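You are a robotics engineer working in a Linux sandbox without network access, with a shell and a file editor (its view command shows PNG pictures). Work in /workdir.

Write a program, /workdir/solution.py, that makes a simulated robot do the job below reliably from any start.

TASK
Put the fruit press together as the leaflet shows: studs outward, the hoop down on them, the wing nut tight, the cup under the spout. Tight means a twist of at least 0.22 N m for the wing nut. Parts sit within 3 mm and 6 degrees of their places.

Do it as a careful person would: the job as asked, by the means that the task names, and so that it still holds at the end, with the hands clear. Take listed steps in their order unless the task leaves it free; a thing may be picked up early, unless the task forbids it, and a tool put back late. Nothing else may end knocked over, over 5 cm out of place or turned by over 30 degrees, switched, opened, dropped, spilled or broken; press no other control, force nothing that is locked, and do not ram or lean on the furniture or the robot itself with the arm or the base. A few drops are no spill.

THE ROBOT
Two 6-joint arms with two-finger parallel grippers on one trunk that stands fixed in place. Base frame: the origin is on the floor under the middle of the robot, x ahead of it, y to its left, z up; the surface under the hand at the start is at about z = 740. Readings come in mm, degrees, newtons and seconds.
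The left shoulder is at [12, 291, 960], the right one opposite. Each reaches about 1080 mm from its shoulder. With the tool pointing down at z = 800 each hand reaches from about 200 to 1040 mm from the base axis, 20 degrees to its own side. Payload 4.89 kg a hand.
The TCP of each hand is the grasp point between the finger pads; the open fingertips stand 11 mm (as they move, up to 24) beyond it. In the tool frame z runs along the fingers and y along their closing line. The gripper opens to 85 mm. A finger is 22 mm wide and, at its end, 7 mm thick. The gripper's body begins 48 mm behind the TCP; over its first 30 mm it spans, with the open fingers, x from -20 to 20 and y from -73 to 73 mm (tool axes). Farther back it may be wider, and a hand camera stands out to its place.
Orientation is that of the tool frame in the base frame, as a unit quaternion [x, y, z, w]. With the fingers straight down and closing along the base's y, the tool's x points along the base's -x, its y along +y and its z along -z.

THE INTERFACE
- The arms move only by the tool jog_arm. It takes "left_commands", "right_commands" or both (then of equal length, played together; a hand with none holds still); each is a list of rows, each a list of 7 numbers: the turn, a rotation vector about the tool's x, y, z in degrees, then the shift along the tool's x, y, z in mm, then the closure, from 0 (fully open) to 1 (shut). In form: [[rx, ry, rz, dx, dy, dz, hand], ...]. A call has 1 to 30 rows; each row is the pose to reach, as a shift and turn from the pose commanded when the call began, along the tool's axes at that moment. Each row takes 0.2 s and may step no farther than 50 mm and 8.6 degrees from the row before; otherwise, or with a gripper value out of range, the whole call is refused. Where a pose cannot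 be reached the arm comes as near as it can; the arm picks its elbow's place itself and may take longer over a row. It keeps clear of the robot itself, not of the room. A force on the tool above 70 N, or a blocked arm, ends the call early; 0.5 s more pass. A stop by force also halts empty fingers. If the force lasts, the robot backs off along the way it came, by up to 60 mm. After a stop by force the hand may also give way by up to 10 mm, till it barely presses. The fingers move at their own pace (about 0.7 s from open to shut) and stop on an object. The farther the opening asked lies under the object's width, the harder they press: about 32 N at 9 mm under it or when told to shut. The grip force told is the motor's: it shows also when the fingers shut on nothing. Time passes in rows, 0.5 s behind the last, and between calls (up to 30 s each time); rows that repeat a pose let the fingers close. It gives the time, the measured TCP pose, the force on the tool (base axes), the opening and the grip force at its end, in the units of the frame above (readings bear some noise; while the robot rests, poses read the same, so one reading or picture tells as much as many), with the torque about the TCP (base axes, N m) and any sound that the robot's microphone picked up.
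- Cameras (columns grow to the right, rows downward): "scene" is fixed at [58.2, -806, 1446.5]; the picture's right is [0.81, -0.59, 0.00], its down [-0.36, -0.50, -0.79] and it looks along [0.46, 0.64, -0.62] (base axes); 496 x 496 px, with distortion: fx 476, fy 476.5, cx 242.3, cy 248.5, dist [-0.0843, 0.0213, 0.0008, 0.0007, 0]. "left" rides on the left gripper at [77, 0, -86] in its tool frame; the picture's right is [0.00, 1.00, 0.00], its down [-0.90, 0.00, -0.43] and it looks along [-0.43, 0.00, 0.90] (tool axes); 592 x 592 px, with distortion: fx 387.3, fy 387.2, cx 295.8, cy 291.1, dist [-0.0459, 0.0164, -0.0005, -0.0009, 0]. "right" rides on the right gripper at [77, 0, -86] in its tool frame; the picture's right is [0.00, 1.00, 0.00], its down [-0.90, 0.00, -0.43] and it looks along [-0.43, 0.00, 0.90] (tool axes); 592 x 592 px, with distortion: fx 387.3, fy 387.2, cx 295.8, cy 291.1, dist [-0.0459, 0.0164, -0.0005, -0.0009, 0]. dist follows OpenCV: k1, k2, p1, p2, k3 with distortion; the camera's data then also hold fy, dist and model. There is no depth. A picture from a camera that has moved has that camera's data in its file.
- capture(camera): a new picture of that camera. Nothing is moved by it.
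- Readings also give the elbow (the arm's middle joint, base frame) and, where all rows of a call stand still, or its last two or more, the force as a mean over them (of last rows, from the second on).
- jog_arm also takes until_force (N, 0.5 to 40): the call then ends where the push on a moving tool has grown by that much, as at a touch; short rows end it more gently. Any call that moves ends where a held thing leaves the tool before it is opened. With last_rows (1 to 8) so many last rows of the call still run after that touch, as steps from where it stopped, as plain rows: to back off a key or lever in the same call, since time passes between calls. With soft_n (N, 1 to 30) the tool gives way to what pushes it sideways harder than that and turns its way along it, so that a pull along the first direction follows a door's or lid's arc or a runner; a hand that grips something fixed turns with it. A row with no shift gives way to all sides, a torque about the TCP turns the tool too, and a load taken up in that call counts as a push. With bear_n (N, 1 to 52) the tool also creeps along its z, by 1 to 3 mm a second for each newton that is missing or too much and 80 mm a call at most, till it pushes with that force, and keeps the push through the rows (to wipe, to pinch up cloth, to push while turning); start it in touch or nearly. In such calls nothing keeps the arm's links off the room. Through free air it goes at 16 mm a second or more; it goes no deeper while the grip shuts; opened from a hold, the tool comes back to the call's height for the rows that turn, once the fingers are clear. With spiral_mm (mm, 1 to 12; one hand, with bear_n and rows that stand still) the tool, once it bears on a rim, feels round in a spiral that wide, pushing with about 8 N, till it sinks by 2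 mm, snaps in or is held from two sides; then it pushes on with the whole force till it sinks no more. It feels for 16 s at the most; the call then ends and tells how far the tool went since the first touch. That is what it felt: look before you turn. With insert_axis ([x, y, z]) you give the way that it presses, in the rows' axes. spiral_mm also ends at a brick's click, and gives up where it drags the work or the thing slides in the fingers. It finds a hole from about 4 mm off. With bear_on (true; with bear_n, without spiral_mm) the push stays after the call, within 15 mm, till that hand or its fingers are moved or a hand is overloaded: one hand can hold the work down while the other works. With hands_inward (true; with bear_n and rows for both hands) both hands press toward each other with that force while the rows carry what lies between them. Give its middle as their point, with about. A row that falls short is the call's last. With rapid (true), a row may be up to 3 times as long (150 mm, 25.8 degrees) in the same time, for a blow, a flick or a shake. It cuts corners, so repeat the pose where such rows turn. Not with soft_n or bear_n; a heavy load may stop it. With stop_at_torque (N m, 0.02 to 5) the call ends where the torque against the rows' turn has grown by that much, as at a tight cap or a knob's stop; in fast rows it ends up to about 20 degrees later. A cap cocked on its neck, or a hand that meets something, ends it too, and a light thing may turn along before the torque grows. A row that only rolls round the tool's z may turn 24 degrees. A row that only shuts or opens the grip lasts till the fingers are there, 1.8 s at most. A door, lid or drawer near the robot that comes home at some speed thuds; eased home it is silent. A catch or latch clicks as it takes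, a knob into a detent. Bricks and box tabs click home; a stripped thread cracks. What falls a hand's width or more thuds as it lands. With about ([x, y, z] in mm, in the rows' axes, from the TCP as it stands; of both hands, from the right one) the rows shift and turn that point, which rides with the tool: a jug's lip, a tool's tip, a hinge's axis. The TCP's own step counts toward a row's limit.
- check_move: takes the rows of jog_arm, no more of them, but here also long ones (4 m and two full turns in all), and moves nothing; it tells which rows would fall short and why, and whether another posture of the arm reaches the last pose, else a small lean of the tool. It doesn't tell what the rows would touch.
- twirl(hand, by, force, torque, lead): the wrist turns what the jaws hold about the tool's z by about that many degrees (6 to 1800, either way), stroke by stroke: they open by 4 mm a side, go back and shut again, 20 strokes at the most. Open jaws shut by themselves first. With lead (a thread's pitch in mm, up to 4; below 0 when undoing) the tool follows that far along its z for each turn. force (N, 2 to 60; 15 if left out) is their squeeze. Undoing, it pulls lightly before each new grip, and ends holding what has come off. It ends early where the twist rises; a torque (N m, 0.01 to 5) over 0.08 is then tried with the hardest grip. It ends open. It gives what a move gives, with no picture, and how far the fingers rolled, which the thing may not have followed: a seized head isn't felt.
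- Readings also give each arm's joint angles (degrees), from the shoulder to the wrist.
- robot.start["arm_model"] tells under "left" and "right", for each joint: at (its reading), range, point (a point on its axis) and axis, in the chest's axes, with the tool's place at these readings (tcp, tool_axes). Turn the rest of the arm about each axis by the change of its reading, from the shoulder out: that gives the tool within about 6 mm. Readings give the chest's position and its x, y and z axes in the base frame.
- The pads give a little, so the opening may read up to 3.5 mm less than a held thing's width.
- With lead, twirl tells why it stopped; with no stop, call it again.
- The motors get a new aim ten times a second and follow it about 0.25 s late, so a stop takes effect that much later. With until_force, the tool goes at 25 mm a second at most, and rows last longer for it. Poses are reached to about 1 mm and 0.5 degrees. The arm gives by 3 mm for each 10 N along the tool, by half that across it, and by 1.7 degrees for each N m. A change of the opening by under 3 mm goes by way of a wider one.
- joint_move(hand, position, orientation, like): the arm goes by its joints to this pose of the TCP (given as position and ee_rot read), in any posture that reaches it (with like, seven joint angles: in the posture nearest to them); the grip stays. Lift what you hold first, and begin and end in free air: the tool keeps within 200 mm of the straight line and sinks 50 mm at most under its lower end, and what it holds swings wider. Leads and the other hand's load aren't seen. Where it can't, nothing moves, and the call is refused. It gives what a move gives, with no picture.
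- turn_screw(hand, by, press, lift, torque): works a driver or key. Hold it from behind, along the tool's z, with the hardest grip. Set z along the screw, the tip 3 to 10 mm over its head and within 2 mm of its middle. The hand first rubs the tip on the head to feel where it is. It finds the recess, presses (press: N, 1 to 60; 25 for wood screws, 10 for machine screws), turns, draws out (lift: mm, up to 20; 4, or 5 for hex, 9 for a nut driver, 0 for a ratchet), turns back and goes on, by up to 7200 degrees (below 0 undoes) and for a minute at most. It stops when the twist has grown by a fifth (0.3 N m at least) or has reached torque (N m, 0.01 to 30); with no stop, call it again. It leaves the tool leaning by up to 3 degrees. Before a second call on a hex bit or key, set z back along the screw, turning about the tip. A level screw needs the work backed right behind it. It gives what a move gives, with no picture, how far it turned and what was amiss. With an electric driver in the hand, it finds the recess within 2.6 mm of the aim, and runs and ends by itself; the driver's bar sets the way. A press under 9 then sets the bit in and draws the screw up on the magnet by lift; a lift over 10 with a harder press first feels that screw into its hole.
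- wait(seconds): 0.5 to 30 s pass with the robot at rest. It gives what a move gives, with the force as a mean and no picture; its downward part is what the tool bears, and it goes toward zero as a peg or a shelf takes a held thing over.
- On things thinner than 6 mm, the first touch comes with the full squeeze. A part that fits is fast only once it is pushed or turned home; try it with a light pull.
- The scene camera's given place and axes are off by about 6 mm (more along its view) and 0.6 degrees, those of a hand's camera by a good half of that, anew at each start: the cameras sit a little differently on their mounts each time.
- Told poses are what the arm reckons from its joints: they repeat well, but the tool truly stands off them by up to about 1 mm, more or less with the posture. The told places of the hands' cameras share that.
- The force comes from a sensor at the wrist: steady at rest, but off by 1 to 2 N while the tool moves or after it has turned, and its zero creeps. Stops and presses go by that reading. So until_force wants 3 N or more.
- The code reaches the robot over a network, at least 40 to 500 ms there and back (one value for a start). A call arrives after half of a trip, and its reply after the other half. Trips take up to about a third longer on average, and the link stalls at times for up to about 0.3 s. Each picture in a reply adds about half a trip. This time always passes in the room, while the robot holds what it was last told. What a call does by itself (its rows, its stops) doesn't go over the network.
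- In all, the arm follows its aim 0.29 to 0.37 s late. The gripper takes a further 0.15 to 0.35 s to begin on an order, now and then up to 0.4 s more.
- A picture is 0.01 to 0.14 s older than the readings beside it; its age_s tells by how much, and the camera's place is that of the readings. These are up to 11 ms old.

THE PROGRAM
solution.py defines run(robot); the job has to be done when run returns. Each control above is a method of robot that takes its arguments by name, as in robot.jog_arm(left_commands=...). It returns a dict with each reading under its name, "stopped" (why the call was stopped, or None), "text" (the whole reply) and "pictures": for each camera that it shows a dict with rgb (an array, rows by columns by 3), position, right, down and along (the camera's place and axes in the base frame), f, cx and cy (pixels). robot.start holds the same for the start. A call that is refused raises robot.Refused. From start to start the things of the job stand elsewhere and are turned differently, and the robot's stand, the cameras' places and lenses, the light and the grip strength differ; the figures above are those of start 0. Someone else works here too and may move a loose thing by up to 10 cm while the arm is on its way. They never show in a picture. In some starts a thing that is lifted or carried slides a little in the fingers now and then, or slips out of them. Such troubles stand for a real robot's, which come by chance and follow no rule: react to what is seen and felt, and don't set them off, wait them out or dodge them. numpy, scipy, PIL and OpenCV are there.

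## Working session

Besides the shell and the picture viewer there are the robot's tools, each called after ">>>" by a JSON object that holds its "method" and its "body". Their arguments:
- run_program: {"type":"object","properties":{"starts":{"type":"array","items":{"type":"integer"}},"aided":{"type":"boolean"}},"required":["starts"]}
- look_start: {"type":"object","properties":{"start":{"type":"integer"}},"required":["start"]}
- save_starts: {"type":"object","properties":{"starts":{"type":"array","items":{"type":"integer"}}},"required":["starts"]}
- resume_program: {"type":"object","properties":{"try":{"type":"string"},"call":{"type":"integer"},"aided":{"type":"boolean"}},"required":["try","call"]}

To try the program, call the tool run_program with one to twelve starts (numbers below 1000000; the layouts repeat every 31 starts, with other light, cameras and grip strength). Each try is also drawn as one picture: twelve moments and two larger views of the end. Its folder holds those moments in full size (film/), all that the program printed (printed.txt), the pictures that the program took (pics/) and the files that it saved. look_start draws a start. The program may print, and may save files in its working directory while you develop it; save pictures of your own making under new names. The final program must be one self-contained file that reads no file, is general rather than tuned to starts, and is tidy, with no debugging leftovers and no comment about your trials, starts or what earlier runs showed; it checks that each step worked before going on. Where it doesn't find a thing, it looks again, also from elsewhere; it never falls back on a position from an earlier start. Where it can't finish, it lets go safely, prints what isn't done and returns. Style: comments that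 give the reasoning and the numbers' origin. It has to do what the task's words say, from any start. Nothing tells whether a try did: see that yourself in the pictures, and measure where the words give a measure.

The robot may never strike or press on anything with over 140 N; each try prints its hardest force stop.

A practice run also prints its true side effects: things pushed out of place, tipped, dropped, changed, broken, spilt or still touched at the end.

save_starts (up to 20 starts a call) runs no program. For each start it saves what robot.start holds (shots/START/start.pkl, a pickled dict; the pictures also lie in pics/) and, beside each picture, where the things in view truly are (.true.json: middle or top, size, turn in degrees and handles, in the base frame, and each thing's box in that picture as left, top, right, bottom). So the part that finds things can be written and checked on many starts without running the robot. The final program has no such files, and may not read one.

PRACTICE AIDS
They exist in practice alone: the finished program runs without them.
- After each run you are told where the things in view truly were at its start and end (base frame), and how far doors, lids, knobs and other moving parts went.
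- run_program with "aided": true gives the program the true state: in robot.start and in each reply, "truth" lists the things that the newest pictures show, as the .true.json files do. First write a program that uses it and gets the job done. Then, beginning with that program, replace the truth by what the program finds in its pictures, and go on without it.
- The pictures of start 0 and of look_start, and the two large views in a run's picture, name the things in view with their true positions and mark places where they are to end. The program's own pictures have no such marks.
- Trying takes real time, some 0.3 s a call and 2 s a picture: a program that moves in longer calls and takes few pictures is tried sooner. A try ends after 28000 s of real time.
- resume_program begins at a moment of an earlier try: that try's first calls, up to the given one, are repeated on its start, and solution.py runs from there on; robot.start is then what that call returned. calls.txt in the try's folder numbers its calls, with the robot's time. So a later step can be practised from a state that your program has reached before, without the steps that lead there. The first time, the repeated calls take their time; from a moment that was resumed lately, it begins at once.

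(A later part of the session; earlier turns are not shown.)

```bash
cd /workdir; wc -l src/*.py; cat dev/build.sh; cat dev/ed.py; ps aux | grep python | head
```

```text
  279 src/a_geom.py
  161 src/b_parts.py
  265 src/c_view.py
  292 src/d_find.py
  128 src/e_arm.py
  244 src/f_bench.py
  160 src/g_plan.py
  395 src/h_job.py
 1924 total
#!/bin/bash
# dev build: src + recorder (+ experiment file)
cd /workdir; { for f in src/[a-z]_*.py; do cat $f; echo; echo; done; cat dev/z_dev.py; [ -n "$1" ] && cat "$@"; } > solution.py; python -m py_compile solution.py && python -m pyflakes solution.py 2>/dev/null | head
def sub(p,*pairs):
    import glob
    p=glob.glob('/workdir/src/'+p+'_*.py')[0]; s=open(p).read()
    for a,b in zip(pairs[::2],pairs[1::2]):
        if isinstance(a,tuple):
            assert s.count(a[0])==1,(p,a,s.count(a[0]))
            i=s.index(a[0]); j=s.index(a[1],i+1) if a[1] else len(s); s=s[:i]+b+s[j:]
        else:
            assert s.count(a)==1,(p,a,s.count(a))
            s=s.replace(a,b)
    open(p,'w').write(s)
agent     6664  0.0  0.0   4320  2680 ?        S    02:32   0:00 grep python
```

```bash
cd /workdir; cat src/a_geom.py src/b_parts.py
```

```text
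import collections
import functools
import itertools

import cv2
import numpy as np
from scipy.optimize import least_squares
from scipy.spatial.transform import Rotation

# Lengths are in mm, angles in degrees; a pose is a 4 x 4 matrix in the base frame.
TABLE = 740.0  # height of the table, from the robot's description
X, Y, Z = np.eye(3)
HANDS = ("left", "right")


class Trouble(Exception):
    """A step did not work out; the caller looks again and retries."""


# --------------------------------------------------------------------------
# Poses
# --------------------------------------------------------------------------

def shift(x=0.0, y=0.0, z=0.0):
    pose = np.eye(4)
    pose[:3, 3] = x, y, z
    return pose


def turn(axis, degrees=1.0):
    """Rotation by the vector axis * degrees."""
    pose = np.eye(4)
    pose[:3, :3] = cv2.Rodrigues(np.radians(np.asarray(axis, float) * degrees))[0]
    return pose


def inverse(pose):
    out = np.eye(4)
    out[:3, :3] = pose[:3, :3].T
    out[:3, 3] = -pose[:3, :3].T @ pose[:3, 3]
    return out


def apply(pose, points):
    return np.asarray(points) @ pose[:3, :3].T + pose[:3, 3]


def unit(v):
    return v / np.maximum(np.linalg.norm(v, axis=-1, keepdims=True), 1e-9)


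def norm(v):
    return np.linalg.norm(v, axis=-1)


def wrap(degrees, period=360.0):
    return (degrees + period / 2) % period - period / 2


def heading(v):
    return np.degrees(np.arctan2(v[1], v[0]))


def angle(a, b):
    return np.degrees(np.arccos(np.clip(unit(a) @ unit(b), -1, 1)))


def rotvec(pose):
    return Rotation.from_matrix(pose[:3, :3]).as_rotvec(degrees=True)


def gap(a, b):
    """Distance and angle between two poses."""
    cosine = (np.trace(a[:3, :3].T @ b[:3, :3]) - 1) / 2
    return norm(a[:3, 3] - b[:3, 3]), np.degrees(np.arccos(np.clip(cosine, -1, 1)))


def swing(a, b):
    """The shortest rotation that takes direction a to direction b."""
    return turn(unit(np.cross(a, b)), angle(a, b))


def twist(step):
    """Small motion from six numbers: shift, then rotation vector."""
    return shift(*step[:3]) @ turn(step[3:])


def untwist(pose):
    return np.r_[pose[:3, 3], rotvec(pose)]


def upright(pose, height=TABLE):
    return shift(*pose[:2, 3], height) @ turn(Z, heading(pose[:, 0]))


def about(point, rotation):
    return shift(*point) @ rotation @ shift(*-np.asarray(point))


# --------------------------------------------------------------------------
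# Shapes
# --------------------------------------------------------------------------

def circle(radius, sides=32, start=0.0, end=360.0):
    whole = end - start == 360.0
    a = np.radians(np.linspace(start, end, sides + (not whole), endpoint=not whole))
    return radius * np.c_[np.cos(a), np.sin(a)]


def rectangle(x0, x1, y0, y1):
    return np.array([[x0, y0], [x1, y0], [x1, y1], [x0, y1]], float)


def spread(length, spacing):
    """Evenly spread fractions of a length, about `spacing` apart."""
    n = max(1, int(length / spacing + 0.77))
    return (np.arange(n)[:, None] + 0.5) / n


def scattered(points, count):
    """Indices of `count` points that lie far from each other."""
    chosen, distance = [0], norm(points - points[0])
    while len(chosen) < min(count, len(points)):
        chosen.append(distance.argmax())
        distance = np.minimum(distance, norm(points - points[chosen[-1]]))
    return np.array(chosen)


class Shape:
    """A rigid thing built of prisms, in three forms.

    Edge samples are matched to pictures, skin samples give its colour and
    its clearance from other things, and convex solids tell what it hides
    and what would run into it.
    """

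    def __init__(self, spacing=4.0):
        self.spacing = spacing
        self._edges, self._skin, self._solids = [], [], []

    def _edge(self, a, b, side_a, side_b, smooth=False):
        """Sample the edge between two faces; seen from outside, side_a is on its left."""
        for t in spread(norm(b - a), self.spacing):
            self._edges.append(np.r_[a + t * (b - a), unit(b - a), side_a, side_b, smooth])

    def prism(self, outline, z0, z1, frame=np.eye(4), top=None, edges=True, solid=True):
        """Extrude an anticlockwise outline; a clockwise one draws a hole."""
        top = outline if top is None else top
        low = apply(frame, np.c_[outline, np.full(len(outline), z0)])
        high = apply(frame, np.c_[top, np.full(len(top), z1)])
        low_next, high_next = np.roll(low, -1, 0), np.roll(high, -1, 0)
        up = frame[:3, 2]
        sides = unit(np.cross(low_next - low, high - low))
        for i, side in enumerate(sides):
            if edges:
                self._edge(high[i], high_next[i], up, side)
                self._edge(low[i], low_next[i], side, -up)
                # The facets of a round wall show an edge only at its outline.
                self._edge(low[i], high[i], sides[i - 1], side, sides[i - 1] @ side > 0.85)
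            if solid:
                for t in spread(norm(low_next[i] - low[i]), 2 * self.spacing):
                    a, b = low[i] + t * (low_next[i] - low[i]), high[i] + t * (high_next[i] - high[i])
                    self._skin += [np.r_[p, side] for p in a + spread(z1 - z0, 2 * self.spacing) * (b - a)]
        if solid:
            normals = np.vstack([sides, up, -up])
            offsets = np.sum(normals * np.vstack([low, high[0], low[0]]), 1)
            corners = np.vstack([low, high])
            centre = (corners.min(0) + corners.max(0)) / 2
            self._solids.append((np.c_[normals, -offsets], np.r_[centre, norm(corners - centre).max()], corners))
            for face, z, normal in ((top, z1, up), (outline, z0, -up)):
                corner, size = np.min(face, 0), np.ptp(face, axis=0)
                xs, ys = (corner[k] + size[k] * spread(size[k], 2 * self.spacing)[:, 0] for k in (0, 1))
                grid = apply(frame, [(x, y, z) for x in xs for y in ys])
                inside = np.all(grid @ sides.T < offsets[:-2] - 0.5, 1)
                self._skin += [np.r_[p, normal] for p in grid[inside]]
        return self

    def box(self, x0, x1, y0, y1, z0, z1, frame=np.eye(4), **options):
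        return self.prism(rectangle(x0, x1, y0, y1), z0, z1, frame, **options)

    def wall(self, outer, inner, z0, z1, frame=np.eye(4), flare=1.0):
        """A closed wall between two outlines with as many corners each."""
        self.prism(outer, z0, z1, frame, outer * flare, solid=False)
        self.prism(inner[::-1], z0, z1, frame, inner[::-1] * flare, solid=False)
        for i in range(len(outer)):
            piece = np.array([outer[i - 1], outer[i], inner[i], inner[i - 1]])
            self.prism(piece, z0, z1, frame, piece * flare, edges=False)
        return self

    def finish(self):
        self.planes = [planes for planes, _, _ in self._solids]
        self.balls = np.array([ball for _, ball, _ in self._solids])
        self.hulls = [corners for _, _, corners in self._solids]
        self.corners = np.vstack(self.hulls)
        self.centre, self.size = (self.corners.min(0) + self.corners.max(0)) / 2, np.ptp(self.corners, axis=0)
        self.radius = norm(self.corners - self.centre).max()
        edges = np.array(self._edges).reshape(-1, 13)
        edges = edges[self.distance(edges[:, :3], 1.0) > -0.3]
        self.points, self.tangents = edges[:, 0:3], edges[:, 3:6]
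        self.side_a, self.side_b, self.smooth = edges[:, 6:9], edges[:, 9:12], edges[:, 12] > 0
        self.ridge = np.zeros(len(edges), bool)  # edges whose top face is the brighter side
        skin = np.array(self._skin)
        skin = skin[self.distance(skin[:, :3] + 0.5 * skin[:, 3:], 1.0) > 0]
        self.skin, self.skin_normals = skin[:, :3], skin[:, 3:]
        cloud = np.vstack([self.corners, self.points[~self.smooth], self.skin])
        cloud = cloud[np.unique(np.round(cloud / self.spacing), axis=0, return_index=True)[1]]
        self.cloud = np.vstack([cloud, [hull.mean(0) for hull in self.hulls]])
        return self

    def distance(self, points, limit):
        """How far points are from the shape (never too much), up to `limit`."""
        if len(points) > 20000:  # in portions, to spare memory
            return np.concatenate([self.distance(portion, limit) for portion in np.array_split(points, len(points) // 10000)])
        out = np.full(len(points), float(limit))
        close = np.flatnonzero(np.all(abs(points - self.centre) < self.size / 2 + limit, 1))
        if len(close):
            points = points[close]
            near = norm(points[:, None] - self.balls[:, :3]) < self.balls[:, 3] + limit
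            for k in np.flatnonzero(near.any(0)):
                planes, which = self.planes[k], close[near[:, k]]
                outside = (points[near[:, k]] @ planes[:, :3].T + planes[:, 3]).max(1)
                out[which] = np.minimum(out[which], outside)
        return out

    def hides(self, eye, points, grow):
        """Which points the shape, grown by `grow`, hides from the eye."""
        hidden = np.zeros(len(points), bool)
        rays = points - eye
        to_balls = self.balls[:, :3] - eye
        miss = norm(to_balls) ** 2 - (unit(rays) @ to_balls.T) ** 2
        near = miss < (self.balls[:, 3] + 2 * abs(grow)) ** 2
        for k in np.flatnonzero(near.any(0)):
            which = np.flatnonzero(near[:, k] & ~hidden)
            planes = self.planes[k]
            rate = rays[which] @ planes[:, :3].T + 1e-9
            cross = -(planes[:, :3] @ eye + planes[:, 3] - grow) / rate
            enter = np.where(rate < 0, cross, 0).max(1)
            leave = np.where(rate > 0, cross, 1).min(1)
            hidden[which] = (enter > 0) & (enter < leave)
        return hidden

    def facing(self, eye):
        """Edge samples that face the eye, and the side (+1 left, -1 right, 0 both) the shape is on."""
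        look = unit(eye - self.points)
        a, b = np.sum(look * self.side_a, 1), np.sum(look * self.side_b, 1)
        outline = (a > 0) != (b > 0)
        # A crease beside a face seen edge-on merges with the outline next to it.
        crease = (np.minimum(a, b) > 0.12) & ~self.smooth
        return outline | crease, outline * np.sign(a)


class Body:
    """A shape at a pose."""

    def __init__(self, shape, pose, colour=None):
        self.shape, self.pose, self.colour = shape, pose, colour

    @property
    def centre(self):
        return apply(self.pose, self.shape.centre)

    @property
    def cloud(self):
        return apply(self.pose, self.shape.cloud)

    @property
    def bottom(self):
        return apply(self.pose, self.shape.corners)[:, 2].min()

    def distance(self, points, limit):
        return self.shape.distance(apply(inverse(self.pose), points), limit)

    def clearance(self, other, limit):
        """The gap between two bodies, up to `limit`; below zero, how deep they run into each other."""
        if norm(self.centre - other.centre) > self.shape.radius + other.shape.radius + limit:
            return limit
        between = inverse(self.pose) @ other.pose
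        return min(self.shape.distance(apply(between, other.shape.cloud), limit).min(),
                   other.shape.distance(apply(inverse(between), self.shape.cloud), limit).min())
# --------------------------------------------------------------------------
# The kit. Sizes were measured in close-up pictures. The press's frame has its
# origin on the table under the spindle and its x toward the spout; a part's
# frame has its origin under it and its z up as the part sits in the press.
# --------------------------------------------------------------------------

BASE_TOP, TRAY_FLOOR, SOCKET_TOP, SPINDLE_TOP = 16.0, 64.0, 82.0, 170.0
SOCKETS = [turn(Z, 36 * k) @ shift(0, 80, TRAY_FLOOR) for k in range(10)]
CUP_SEAT = shift(152.5, 0, BASE_TOP)
STUD = np.array([0, 8.0, 63.2])
SIDEWAYS = turn(Z, 90) @ turn(X, 90)  # extrudes a y-z profile along x


def press_shape():
    shape = Shape(5).box(-117.5, 189.5, -115.5, 115.5, 0, BASE_TOP - 0.7)
    shape.wall(circle(109.7, 48), circle(105.6, 48), 61, 76.2)
    shape.prism(circle(106, 24), 60, TRAY_FLOOR, edges=False)
    for socket in SOCKETS:
        shape.wall(rectangle(-19.5, 19.5, -8.5, 8.5), rectangle(-16.4, 16.4, -5.4, 5.4),
                   0, SOCKET_TOP - TRAY_FLOOR, socket)
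    shape.box(-65.4, 65.4, -6, 6, TRAY_FLOOR, 72).prism(circle(6, 16), 72, SPINDLE_TOP - 2.5)
    shape.wall(circle(30, 24), circle(26, 24), -0.7, 3.8, CUP_SEAT)
    shape.box(109, 135, 10, 13, 61, 73.6).box(109, 135, -13, -10, 61, 73.6)
    shape.box(109, 135, -10, 10, 60, TRAY_FLOOR, edges=False).finish()
    # The two edges of a thin wall are told apart by its lit top.
    height, radius = shape.points[:, 2], norm(shape.points[:, :2])
    shape.ridge = (shape.side_a[:, 2] > 0.9) & (height > 17) & (height < 100) & (abs(radius - 109.7) > 1)
    return shape


def rack_shape():
    shape = Shape(6).box(-124.5, 124.5, -45.5, 45.5, 0, 9.6)
    for y in (-35.3, -16, 16, 35.3):
        shape.box(-124.5, 124.5, y - 2.4, y + 2.4, 9.6, 25.6)
    return shape.finish()


def leaflet_shape():
    shape = Shape(10).box(0, 304, -212, 212, -3, 0, shift(z=2) @ turn(Y, -60))
    return shape.box(4, 188, -212, 212, 0, 2, edges=False).finish()


def board_shape():
    shape = Shape(3).prism(circle(68.8, 24, 5.8, 174.2), 0, 13.8)
    for x0, x1 in ((-51.8, -41.2), (-14.7, 14.7), (41.2, 51.8)):
        shape.box(x0, x1, 22.3, 37.4, 13.8, 27.7)
    return shape.finish()


def notched_shape():
    half = [(54, 0), (54, 34), (41.2, 34), (41.2, 26), (14.8, 26), (14.8, 34)]
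    profile = np.array(half + [(-y, z) for y, z in reversed(half)])
    shape = Shape(3).prism(profile, -12, 12, SIDEWAYS, solid=False)
    for y0, y1, top in ((-54, 54, 26), (-54, -41.2, 34), (-14.8, 14.8, 34), (41.2, 54, 34)):
        shape.box(-12, 12, y0, y1, 0, top, edges=False)
    return shape.finish()


def plain_shape():
    return Shape(3).box(-12, 12, -54, 54, 0, 34).finish()


def plate_shape():
    return Shape(3).wall(circle(40), circle(6.7), 0, 6).wall(circle(16, 24), circle(6.7, 24), 6, 18).finish()


def stave_shape():
    profile = np.array([(-4.9, 0), (4.9, 0), (4.9, 90), (0.9, 98), (-4.9, 98)])
    shape = Shape(2.5).prism(profile, -15.7, 15.7, SIDEWAYS)
    return shape.prism(circle(3, 12), -3.1, 3.2, shift(*STUD) @ turn(X, -90)).finish()


def hoop_shape():
    return Shape(5).wall(circle(90.6, 48), circle(87.6, 48), 0, 16.2).finish()


def nut_shape():
    shape = Shape(2).wall(circle(12.3, 24), circle(6.4, 24), 0, 20.6)
    wing = np.array([(11, 5.4), (28.7, 13), (28.7, 26), (26.5, 29), (21, 29), (11, 20.6)])
    for side in (0, 180):
        shape.prism(wing, -2.8, 2.8, turn(Z, side) @ turn(X, 90))
    return shape.finish()


def cup_shape():
    shape = Shape(3).wall(circle(24), circle(22.3), 3, 33.4, flare=1.145)
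    return shape.prism(circle(22.4, 16), 0, 3, edges=False).finish()


def fingertip(width):
    """How far the tips stand beyond the TCP; the fingers swing out as they close."""
    return np.interp(width, (0, 21, 42, 59, 85), (24, 24.3, 22.3, 19.3, 11))


@functools.lru_cache(None)
def hand_shape(width, inner=None):
    """The hand in its tool frame; with `inner`, all it sweeps while closing to that width."""
    half, tip = width / 2, fingertip(width)
    near, far = (half, tip) if inner is None else (inner / 2, max(tip, fingertip(inner)))
    knuckle = np.array([(-6, -95), (76, -95), (max(66, half + 33), -35), (half + 31, tip - 44),
                        (half + 12, tip - 37), (half - 1, tip - 37)])
    shape = Shape(20)
    for side in (np.eye(4), turn(Z, 180)):
        shape.box(-11, 11, near, half + 7.5, tip - 38, far, side)
        shape.box(-11, 11, half, half + 12.5, tip - 38, tip - 6, side)
        shape.prism(knuckle, -19.5, 19.5, side @ SIDEWAYS)
    shape.box(-22, 22, -38, 38, -80, -48).prism(circle(39, 12), -100, -75).prism(circle(42, 12), -290, -100)
    return shape.box(36, 98, -18, 18, -130, -80).box(-60, -36, -25, 25, -124, -81).finish()


class Kind:
    """What all things of one sort share.

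    `fold` is their symmetry about z (0: round). `tumbles` are the attitudes of
    a fallen one, as sets of tilts of its z and spins about it, the likelier first.
    """

    def __init__(self, name, shape, colour, fold, count=1, tumbles=()):
        self.name, self.shape, self.colour, self.fold, self.count = name, shape, colour, fold, count
        self.tumbles = tumbles
        # A few samples are enough for searching.
        sharp = np.flatnonzero(~shape.smooth)
        self.edges = sharp[scattered(np.c_[shape.points / np.ptp(shape.points, axis=0) ** 0.7, abs(shape.tangents)][sharp], 60)]
        self.skin = (shape.skin - 2.5 * shape.skin_normals)[scattered(shape.skin, 24)]


PLANK = Shape(20).box(-15.7, 15.7, -4.9, 4.9, 0, 94).finish()  # a stave without its stud
STAVE_FLIPS = [np.eye(4)] + [about(49 * Z, turn(axis, 180)) for axis in (X, Y, Z)]
PRESS = Kind("press", press_shape(), None, 1)
RACK = Kind("rack", rack_shape(), "wood", 2)
LEAFLET = Kind("leaflet", leaflet_shape(), None, 1)
AROUND = range(0, 360, 45)
BOARD = Kind("half-round board", board_shape(), "wood", 1, 2,
             [((0, 90, 160, 180, 200), (0,)), ((12, 25, 40, 60, 120, 140, 155, 168), AROUND)])
NOTCHED = Kind("notched block", notched_shape(), "wood", 2, 2,
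               [((0, 90, 180), (0, 90)), ((12, 25, 40, 60, 120, 140, 155, 168), (0, 90)), ((90,), (30, 50, 65, 78, 102, 115, 130, 150))])
PLAIN = Kind("plain block", plain_shape(), "wood", 2, 2,
             [((0, 90), (0, 90)), ((12, 25, 40, 60), (0, 90)), ((90,), (30, 50, 65, 78))])
PLATE = Kind("pressure plate", plate_shape(), None, 0, 1, [((0, 180), (0,)), ((15, 30, 50, 70, 110, 130, 153), (0,))])
STAVE = Kind("stave", stave_shape(), "wood", 1, 10,
             [((90, 82, 74), (0, 30, 60, 90, -60, -30)), ((64, 53, 42, 31, 20, 10), (0, 45, 90, -45))])
HOOP = Kind("hoop", hoop_shape(), None, 0, 1, [((0, 6, 12), (0,)), ((20, 28, 36, 45, 55, 65), (0,))])
NUT = Kind("wing nut", nut_shape(), "wood", 2, 1, [((0, 90, 180), (0, 20, -20)), ((25, 50, 115), (0, 90))])
CUP = Kind("cup", cup_shape(), None, 0, 1, [((0, 84, 180), (0,)), ((20, 40, 60, 110, 160), (0,))])


class Thing(Body):
    """One thing on the table."""

    def __init__(self, kind, pose):
        super().__init__(kind.shape, pose, kind.colour)
        self.kind = kind
        self.support = 0.0  # how well the pictures confirm the pose
        self.lead = 0.0  # and by how much better than its look-alikes
        self.seat = None  # its place in the press, once it is there
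        self.studied = False  # whether it has been looked at closely

    @property
    def stands(self):
        """Whether it is upright on the table or in the rack."""
        return self.pose[2, 2] > 0.9995 and min(abs(self.pose[2, 3] - TABLE - level) for level in (0, 10)) < 1
```

```bash
cd /workdir; cat src/c_view.py
```

```text
# --------------------------------------------------------------------------
# Pictures, and fitting shapes to them
# --------------------------------------------------------------------------

FAR = 5000.0  # a depth beyond everything


def ramp(value, low, high):
    return np.clip((value - low) / (high - low), 0, 1)


def lookup(image, pixels):
    """The image's values at the nearest pixels; its border stands for all outside."""
    columns = np.clip(pixels[..., 0] + 0.5, 0, image.shape[1] - 1).astype(int)
    rows = np.clip(pixels[..., 1] + 0.5, 0, image.shape[0] - 1).astype(int)
    return image[rows, columns]


class Camera:
    """What is learned about one camera: how it truly sits, and its colour cast."""

    play = (3, 3, 5, 0.3, 0.3, 0.3)  # how far it may sit off, from the robot's description

    def __init__(self):
        self.correction = np.eye(4)
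        self.casts = []


class View:
    """One picture, freed of lens distortion, and the hand that hides a part of it."""

    play = (0.5, 0.5, 0.5, 0.06, 0.06, 0.06)  # how far the arm may stand off what it tells

    def __init__(self, picture, camera, hand=None):
        self.correction = np.eye(4)
        self.camera, self.hand = camera, [hand] if hand else []
        self.told = shift(*picture["position"])
        axes = np.array([picture[k] for k in ("right", "down", "along")], float).T
        self.told[:3, :3] = Rotation.from_matrix(axes).as_matrix()
        self.lens = np.array([[picture["f"], 0, picture["cx"]],
                              [0, picture.get("fy", picture["f"]), picture["cy"]], [0, 0, 1]])
        raw = np.asarray(picture["rgb"], np.float32)
        maps = cv2.initUndistortRectifyMap(self.lens, np.array(picture.get("dist", [0] * 5), float),
                                           None, self.lens, raw.shape[1::-1], cv2.CV_32FC1)
        flat = cv2.remap(raw, *maps, cv2.INTER_CUBIC, borderMode=cv2.BORDER_REPLICATE)
        self.image = np.clip(cv2.GaussianBlur(flat, (0, 0), 0.7), 0, 255)
        self._likeness = {}
        # The table is grey and nearly all else is warmer, so the cooler pixels give the cast.
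        logs = np.log(cv2.resize(self.image, (64, 64), interpolation=cv2.INTER_AREA).reshape(-1, 3) + 8)
        logs = logs[(logs.min(1) > np.log(70)) & (logs.max(1) < np.log(245))]
        logs = logs[abs(logs[:, 0] - logs[:, 2] - 0.1) < 0.25]
        if len(logs) > 200 or not camera.casts:
            camera.casts.append(np.percentile(np.vstack([logs[:, :1] - logs, [0, 0, 0]]), 35, axis=0))

    @property
    def pose(self):
        return self.told @ self.camera.correction @ self.correction

    @property
    def eye(self):
        return self.pose[:3, 3]

    @property
    def matrix(self):
        return self.lens @ inverse(self.pose)[:3]

    def project(self, points):
        """Pixels and depths of base-frame points."""
        rays = apply(self.matrix, points)
        return rays[..., :2] / np.maximum(rays[..., 2:], 1e-3), rays[..., 2]

    def likeness(self, colour):
        """For each pixel, from 0 to 1, whether it can be of that colour."""
        if colour not in self._likeness:
            smooth = cv2.GaussianBlur(self.image, (0, 0), 0.8)
            logs = np.log(smooth + 8)
            _, red, warm = np.moveaxis(logs[..., :1] - logs - np.median(self.camera.casts, axis=0), 2, 0)
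            if colour == "wood":  # brass too, and whatever glare has bleached
                like = ramp(warm, 0.14, 0.28) * ramp(red - 0.68 * warm, 0.1, 0)
                like = np.maximum(like, ramp(smooth[..., 1], 225, 245))
            elif colour == "red":
                like = ramp(red - 0.62 * warm, 0.08, 0.16)
            else:
                like = ramp(abs(warm), 0.2, 0.12) * ramp(smooth[..., 1], 25, 45)
            self._likeness[colour] = like.astype(np.float16)
        return self._likeness[colour]

    def grain(self):
        """Direction of the nearest edge at each pixel, as a vector at twice its angle."""
        logs = np.log(self.image + 25)
        dx, dy = (cv2.Sobel(logs, -1, i, 1 - i) / 8 for i in (1, 0))
        xx, yy, xy = (cv2.GaussianBlur((a * b).sum(2), (0, 0), 1.3) for a, b in ((dx, dx), (dy, dy), (dx, dy)))
        return np.float16(np.dstack([xx - yy, 2 * xy]) / (xx + yy + 0.03 ** 2)[..., None])

    def cover(self, bodies):
        """For each pixel, the depth beyond which the hand or the bodies hide everything."""
        depth = np.full(self.image.shape[:2], FAR, np.float32)
        patches = [self.project(apply(body.pose, hull)) for body in self.hand + bodies for hull in body.shape.hulls]
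        for pixels, depths in sorted(patches, key=lambda patch: -patch[1].max()):
            if depths.min() > 1:
                cv2.fillConvexPoly(depth, cv2.convexHull(np.round(pixels).astype(np.int32)), depths.max())
        depth[:2] = depth[-2:] = depth[:, :2] = depth[:, -2:] = 0
        return depth

    def shows(self, points, bodies=()):
        """Which points are in the picture, hidden neither by the hand nor by the bodies."""
        pixels, depths = self.project(points)
        free = (depths > 20) & np.all((pixels > 5) & (pixels < np.array(self.image.shape[1::-1]) - 6), 1)
        eye = self.eye
        rays = unit(points - eye)
        for body, margin in [(b, 1.0) for b in self.hand] + [(b, 0.5) for b in bodies]:
            to_body = body.centre - eye
            if free.any() and np.min(to_body @ to_body - (rays @ to_body) ** 2) < (body.shape.radius + 3) ** 2:
                back = inverse(body.pose)
                free[free] = ~body.shape.hides(apply(back, eye), apply(back, points[free]), margin)
        return free


class Match:
    """A body's edges in one picture, each sample with the steps in colour found across it."""

    def __init__(self, view, body, others, reach):
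        self.view, self.body = view, body
        shape = body.shape
        eye = apply(inverse(body.pose), view.eye)
        facing, inward = shape.facing(eye)
        which = np.flatnonzero(facing)
        which = which[view.shows(apply(body.pose, shape.points[which]), [b for b in others if b is not body])]
        self.which = which = which[~shape.hides(eye, shape.points[which], -0.15)]
        if len(which) == 0:
            return
        self.pixels = view.project(self.points())[0]
        along = view.project(apply(body.pose, shape.points[which] + shape.tangents[which]))[0] - self.pixels
        # An edge that points at the camera is short in the picture and counts less.
        self.lengths = np.minimum(norm(along) * shape.spacing / 2.5, 1)
        along = unit(along)
        self.across = along[:, ::-1] * [1, -1]
        steps = np.arange(-reach - 1, reach + 1.01, 0.5)
        line = self.pixels[:, None] + steps[:, None] * self.across[:, None]
        strips = [cv2.remap(view.image, (line + k * along[:, None]).astype(np.float32), None,
                            cv2.INTER_CUBIC, borderMode=cv2.BORDER_REPLICATE) for k in (-1.5, 0, 1.5)]
        profile = sum(strips) / 3
        change = profile[:, 2:] - profile[:, :-2]
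        slope = norm(change)
        before, here, after = slope[:, :-2], slope[:, 1:-1], slope[:, 2:]
        # A step that runs some other way changes along the edge as well.
        skew = norm(strips[2] - strips[0])[:, 2:-2] / 2
        contrast = np.maximum(here - skew, 0) / (norm(profile[:, 2:-2]) + 40)
        strength = ((here > before) & (here >= after)) * contrast ** 2 / (contrast ** 2 + 0.025 ** 2)
        strength *= ~shape.ridge[which, None] | (change[:, 1:-1].sum(2) > 0)
        if body.colour:
            inside = line[:, 2:-2] + 1.5 * (inward[which, None] * self.across)[:, None]
            strength *= 0.25 + 0.75 * lookup(view.likeness(body.colour), inside)
        offset = steps[2:-2] + np.clip(0.25 * (before - after) / np.minimum(before - 2 * here + after, -1e-6), -1, 1)
        self.profile = cv2.GaussianBlur(cv2.dilate(strength, np.ones((1, 3))), (7, 1), 1.2) * self.lengths[:, None]
        best = np.argsort(-strength, 1)[:, :5]
        self.offsets, self.strengths = np.take_along_axis(offset, best, 1), np.take_along_axis(strength, best, 1)

    def points(self):
        return apply(self.body.pose, self.body.shape.points[self.which])

    def residuals(self, width):
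        """Pixels from each sample to its likeliest step, and that step's weight."""
        moved = np.sum((self.view.project(self.points())[0] - self.pixels) * self.across, 1)
        left = self.offsets - moved[:, None]
        weights = self.strengths * np.exp(-0.5 * (left / width) ** 2)
        best = np.arange(len(left)), weights.argmax(1)
        return left[best], weights[best] * self.lengths

    def slopes(self, frame):
        """Pixels by which the samples move for a small twist of `frame`."""
        matrix, points = self.view.matrix, self.points()
        pixels, depths = self.view.project(points)
        pull = np.c_[self.across, -np.sum(self.across * pixels, 1)] / depths[:, None] @ matrix[:, :3] @ frame[:3, :3]
        return np.c_[pull, np.radians(np.cross(apply(inverse(frame), points), pull))]


def matches(body, views, others, reach):
    return [m for m in (Match(view, body, others, reach) for view in views) if len(m.which)]


# How far a pose may be off before it is fitted: shifts along, then turns about x, y and z.
STANDING = (8, 8, 0.02, 0.01, 0.01, 10)
ROUND = (8, 8, 0.02, 0.01, 0.01, 0.01)
ANYHOW = (8, 8, 8, 10, 10, 10)
EDGE_NOISE = 1.5  # pixels; more than a sample's own, since neighbours err together
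DICE = np.random.default_rng(0).normal(size=(600, 6)) * np.linspace(0, 1, 600)[:, None] ** 0.3


def hunt(found, frame, play, reach):
    """The small motion that puts most samples on steps, by trial: descent gets caught on parallel edges."""
    slopes = np.vstack([match.slopes(frame) for match in found])
    every = len(slopes) // 500 + 1
    slopes, profile = slopes[::every], np.vstack([match.profile for match in found])[::every]
    rows, middle = np.arange(len(slopes)), profile.shape[1] // 2
    best = np.zeros((6, 6))
    for pixels in (reach / 3, reach / 5, reach / 9, reach / 16):
        scatter = np.linalg.inv(slopes.T @ slopes / len(slopes) / pixels ** 2 + np.diag(1 / np.square(play)))
        steps = np.tile(best, (len(DICE) // 6, 1)) + DICE @ np.linalg.cholesky(scatter).T
        steps = np.vstack([best, steps])
        columns = np.clip(2 * steps @ slopes.T + middle + 0.5, 0, 2 * middle).astype(int)
        best = steps[np.argsort(norm(steps / play) ** 2 - profile[rows, columns].sum(1))[:6]]
    return best[0]


def fit(bodies, views, others, play, reaches, frame=None, adjust=()):
    """Move the bodies, and the cameras and views in `adjust`, till the edges match the pictures.

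    `play` is in the axes of `frame`, or of the base at each body's centre.
    `reaches` tell, round by round, within how many pixels edges are sought.
    """
    frames = [shift(*body.centre) if frame is None else frame for body in bodies]
    starts = [body.pose for body in bodies]
    stiffness = (EDGE_NOISE / np.ravel([play] * len(bodies) + [each.play for each in adjust])) ** 2
    state = np.array([np.zeros(6)] * len(bodies) + [untwist(each.correction) for each in adjust])

    def update():
        for body, axes, start, step in zip(bodies, frames, starts, state):
            body.pose = axes @ twist(step) @ inverse(axes) @ start
        for each, step in zip(adjust, state[len(bodies):]):
            each.correction = twist(step)

    for reach in reaches:
        found = [(i, m) for i, body in enumerate(bodies) for m in matches(body, views, others, reach)]
        if reach > 4 and len(state) == 1 and found:
            state += hunt([match for _, match in found], frames[0], play, reach)
            update()
            reach = 4
        for width in (reach / 2, reach / 3, reach / 4):
            normal, right = np.diag(stiffness), -stiffness * state.ravel()
            for i, match in found:
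                left, weight = match.residuals(width)
                owners = [len(bodies) + k for k, each in enumerate(adjust) if each in (match.view, match.view.camera)]
                slopes = np.hstack([match.slopes(frames[i])] + [-match.slopes(match.view.pose) for _ in owners])
                where = np.ravel([6 * k + np.arange(6) for k in [i] + owners])
                normal[np.ix_(where, where)] += slopes.T @ (slopes * weight[:, None])
                right[where] += slopes.T @ (weight * left)
            state += np.linalg.solve(normal, right).reshape(-1, 6)
            update()


def support(body, views, others):
    """The share of the body's visible edges that the pictures confirm."""
    found = matches(body, views, others, 3)
    return sum(m.residuals(1.2)[1].sum() for m in found) / (sum(m.lengths.sum() for m in found) + 5)


def stud_evidence(stave, view, others):
    """From -1 to 1: whether the picture shows a stud where this pose has it.

    The grain runs along a stave, so only the stud differs from what lies
    11 mm above and below it; and brass is yellower than the wood.
    """
    spots = STUD + 1.7 * np.array(list(itertools.product((-1, 0, 1), repeat=3)))
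    seen = view.shows(apply(stave.pose, spots), [b for b in others if b is not stave] + [Body(PLANK, stave.pose)])
    if seen.mean() < 0.45:
        return 0.0
    logs = np.log([lookup(view.image, view.project(apply(stave.pose, spots[seen] + k * Z))[0]) + 10
                   for k in (0, -11, 11)])
    warm = lookup(view.likeness("wood"), view.project(apply(stave.pose, spots[seen]))[0])
    contrast = np.mean(norm(logs[0] - logs[1:]).min(0) * warm)
    yellow = logs @ [-1, 2, -1]
    yellower = (yellow[0] - yellow[1:]).min(0).mean()
    return min(1, ramp(contrast, 0.12, 0.45) + ramp(yellower, 0, 0.05) + ramp(yellow[0].mean(), 0.15, 0.28) - 1)
```

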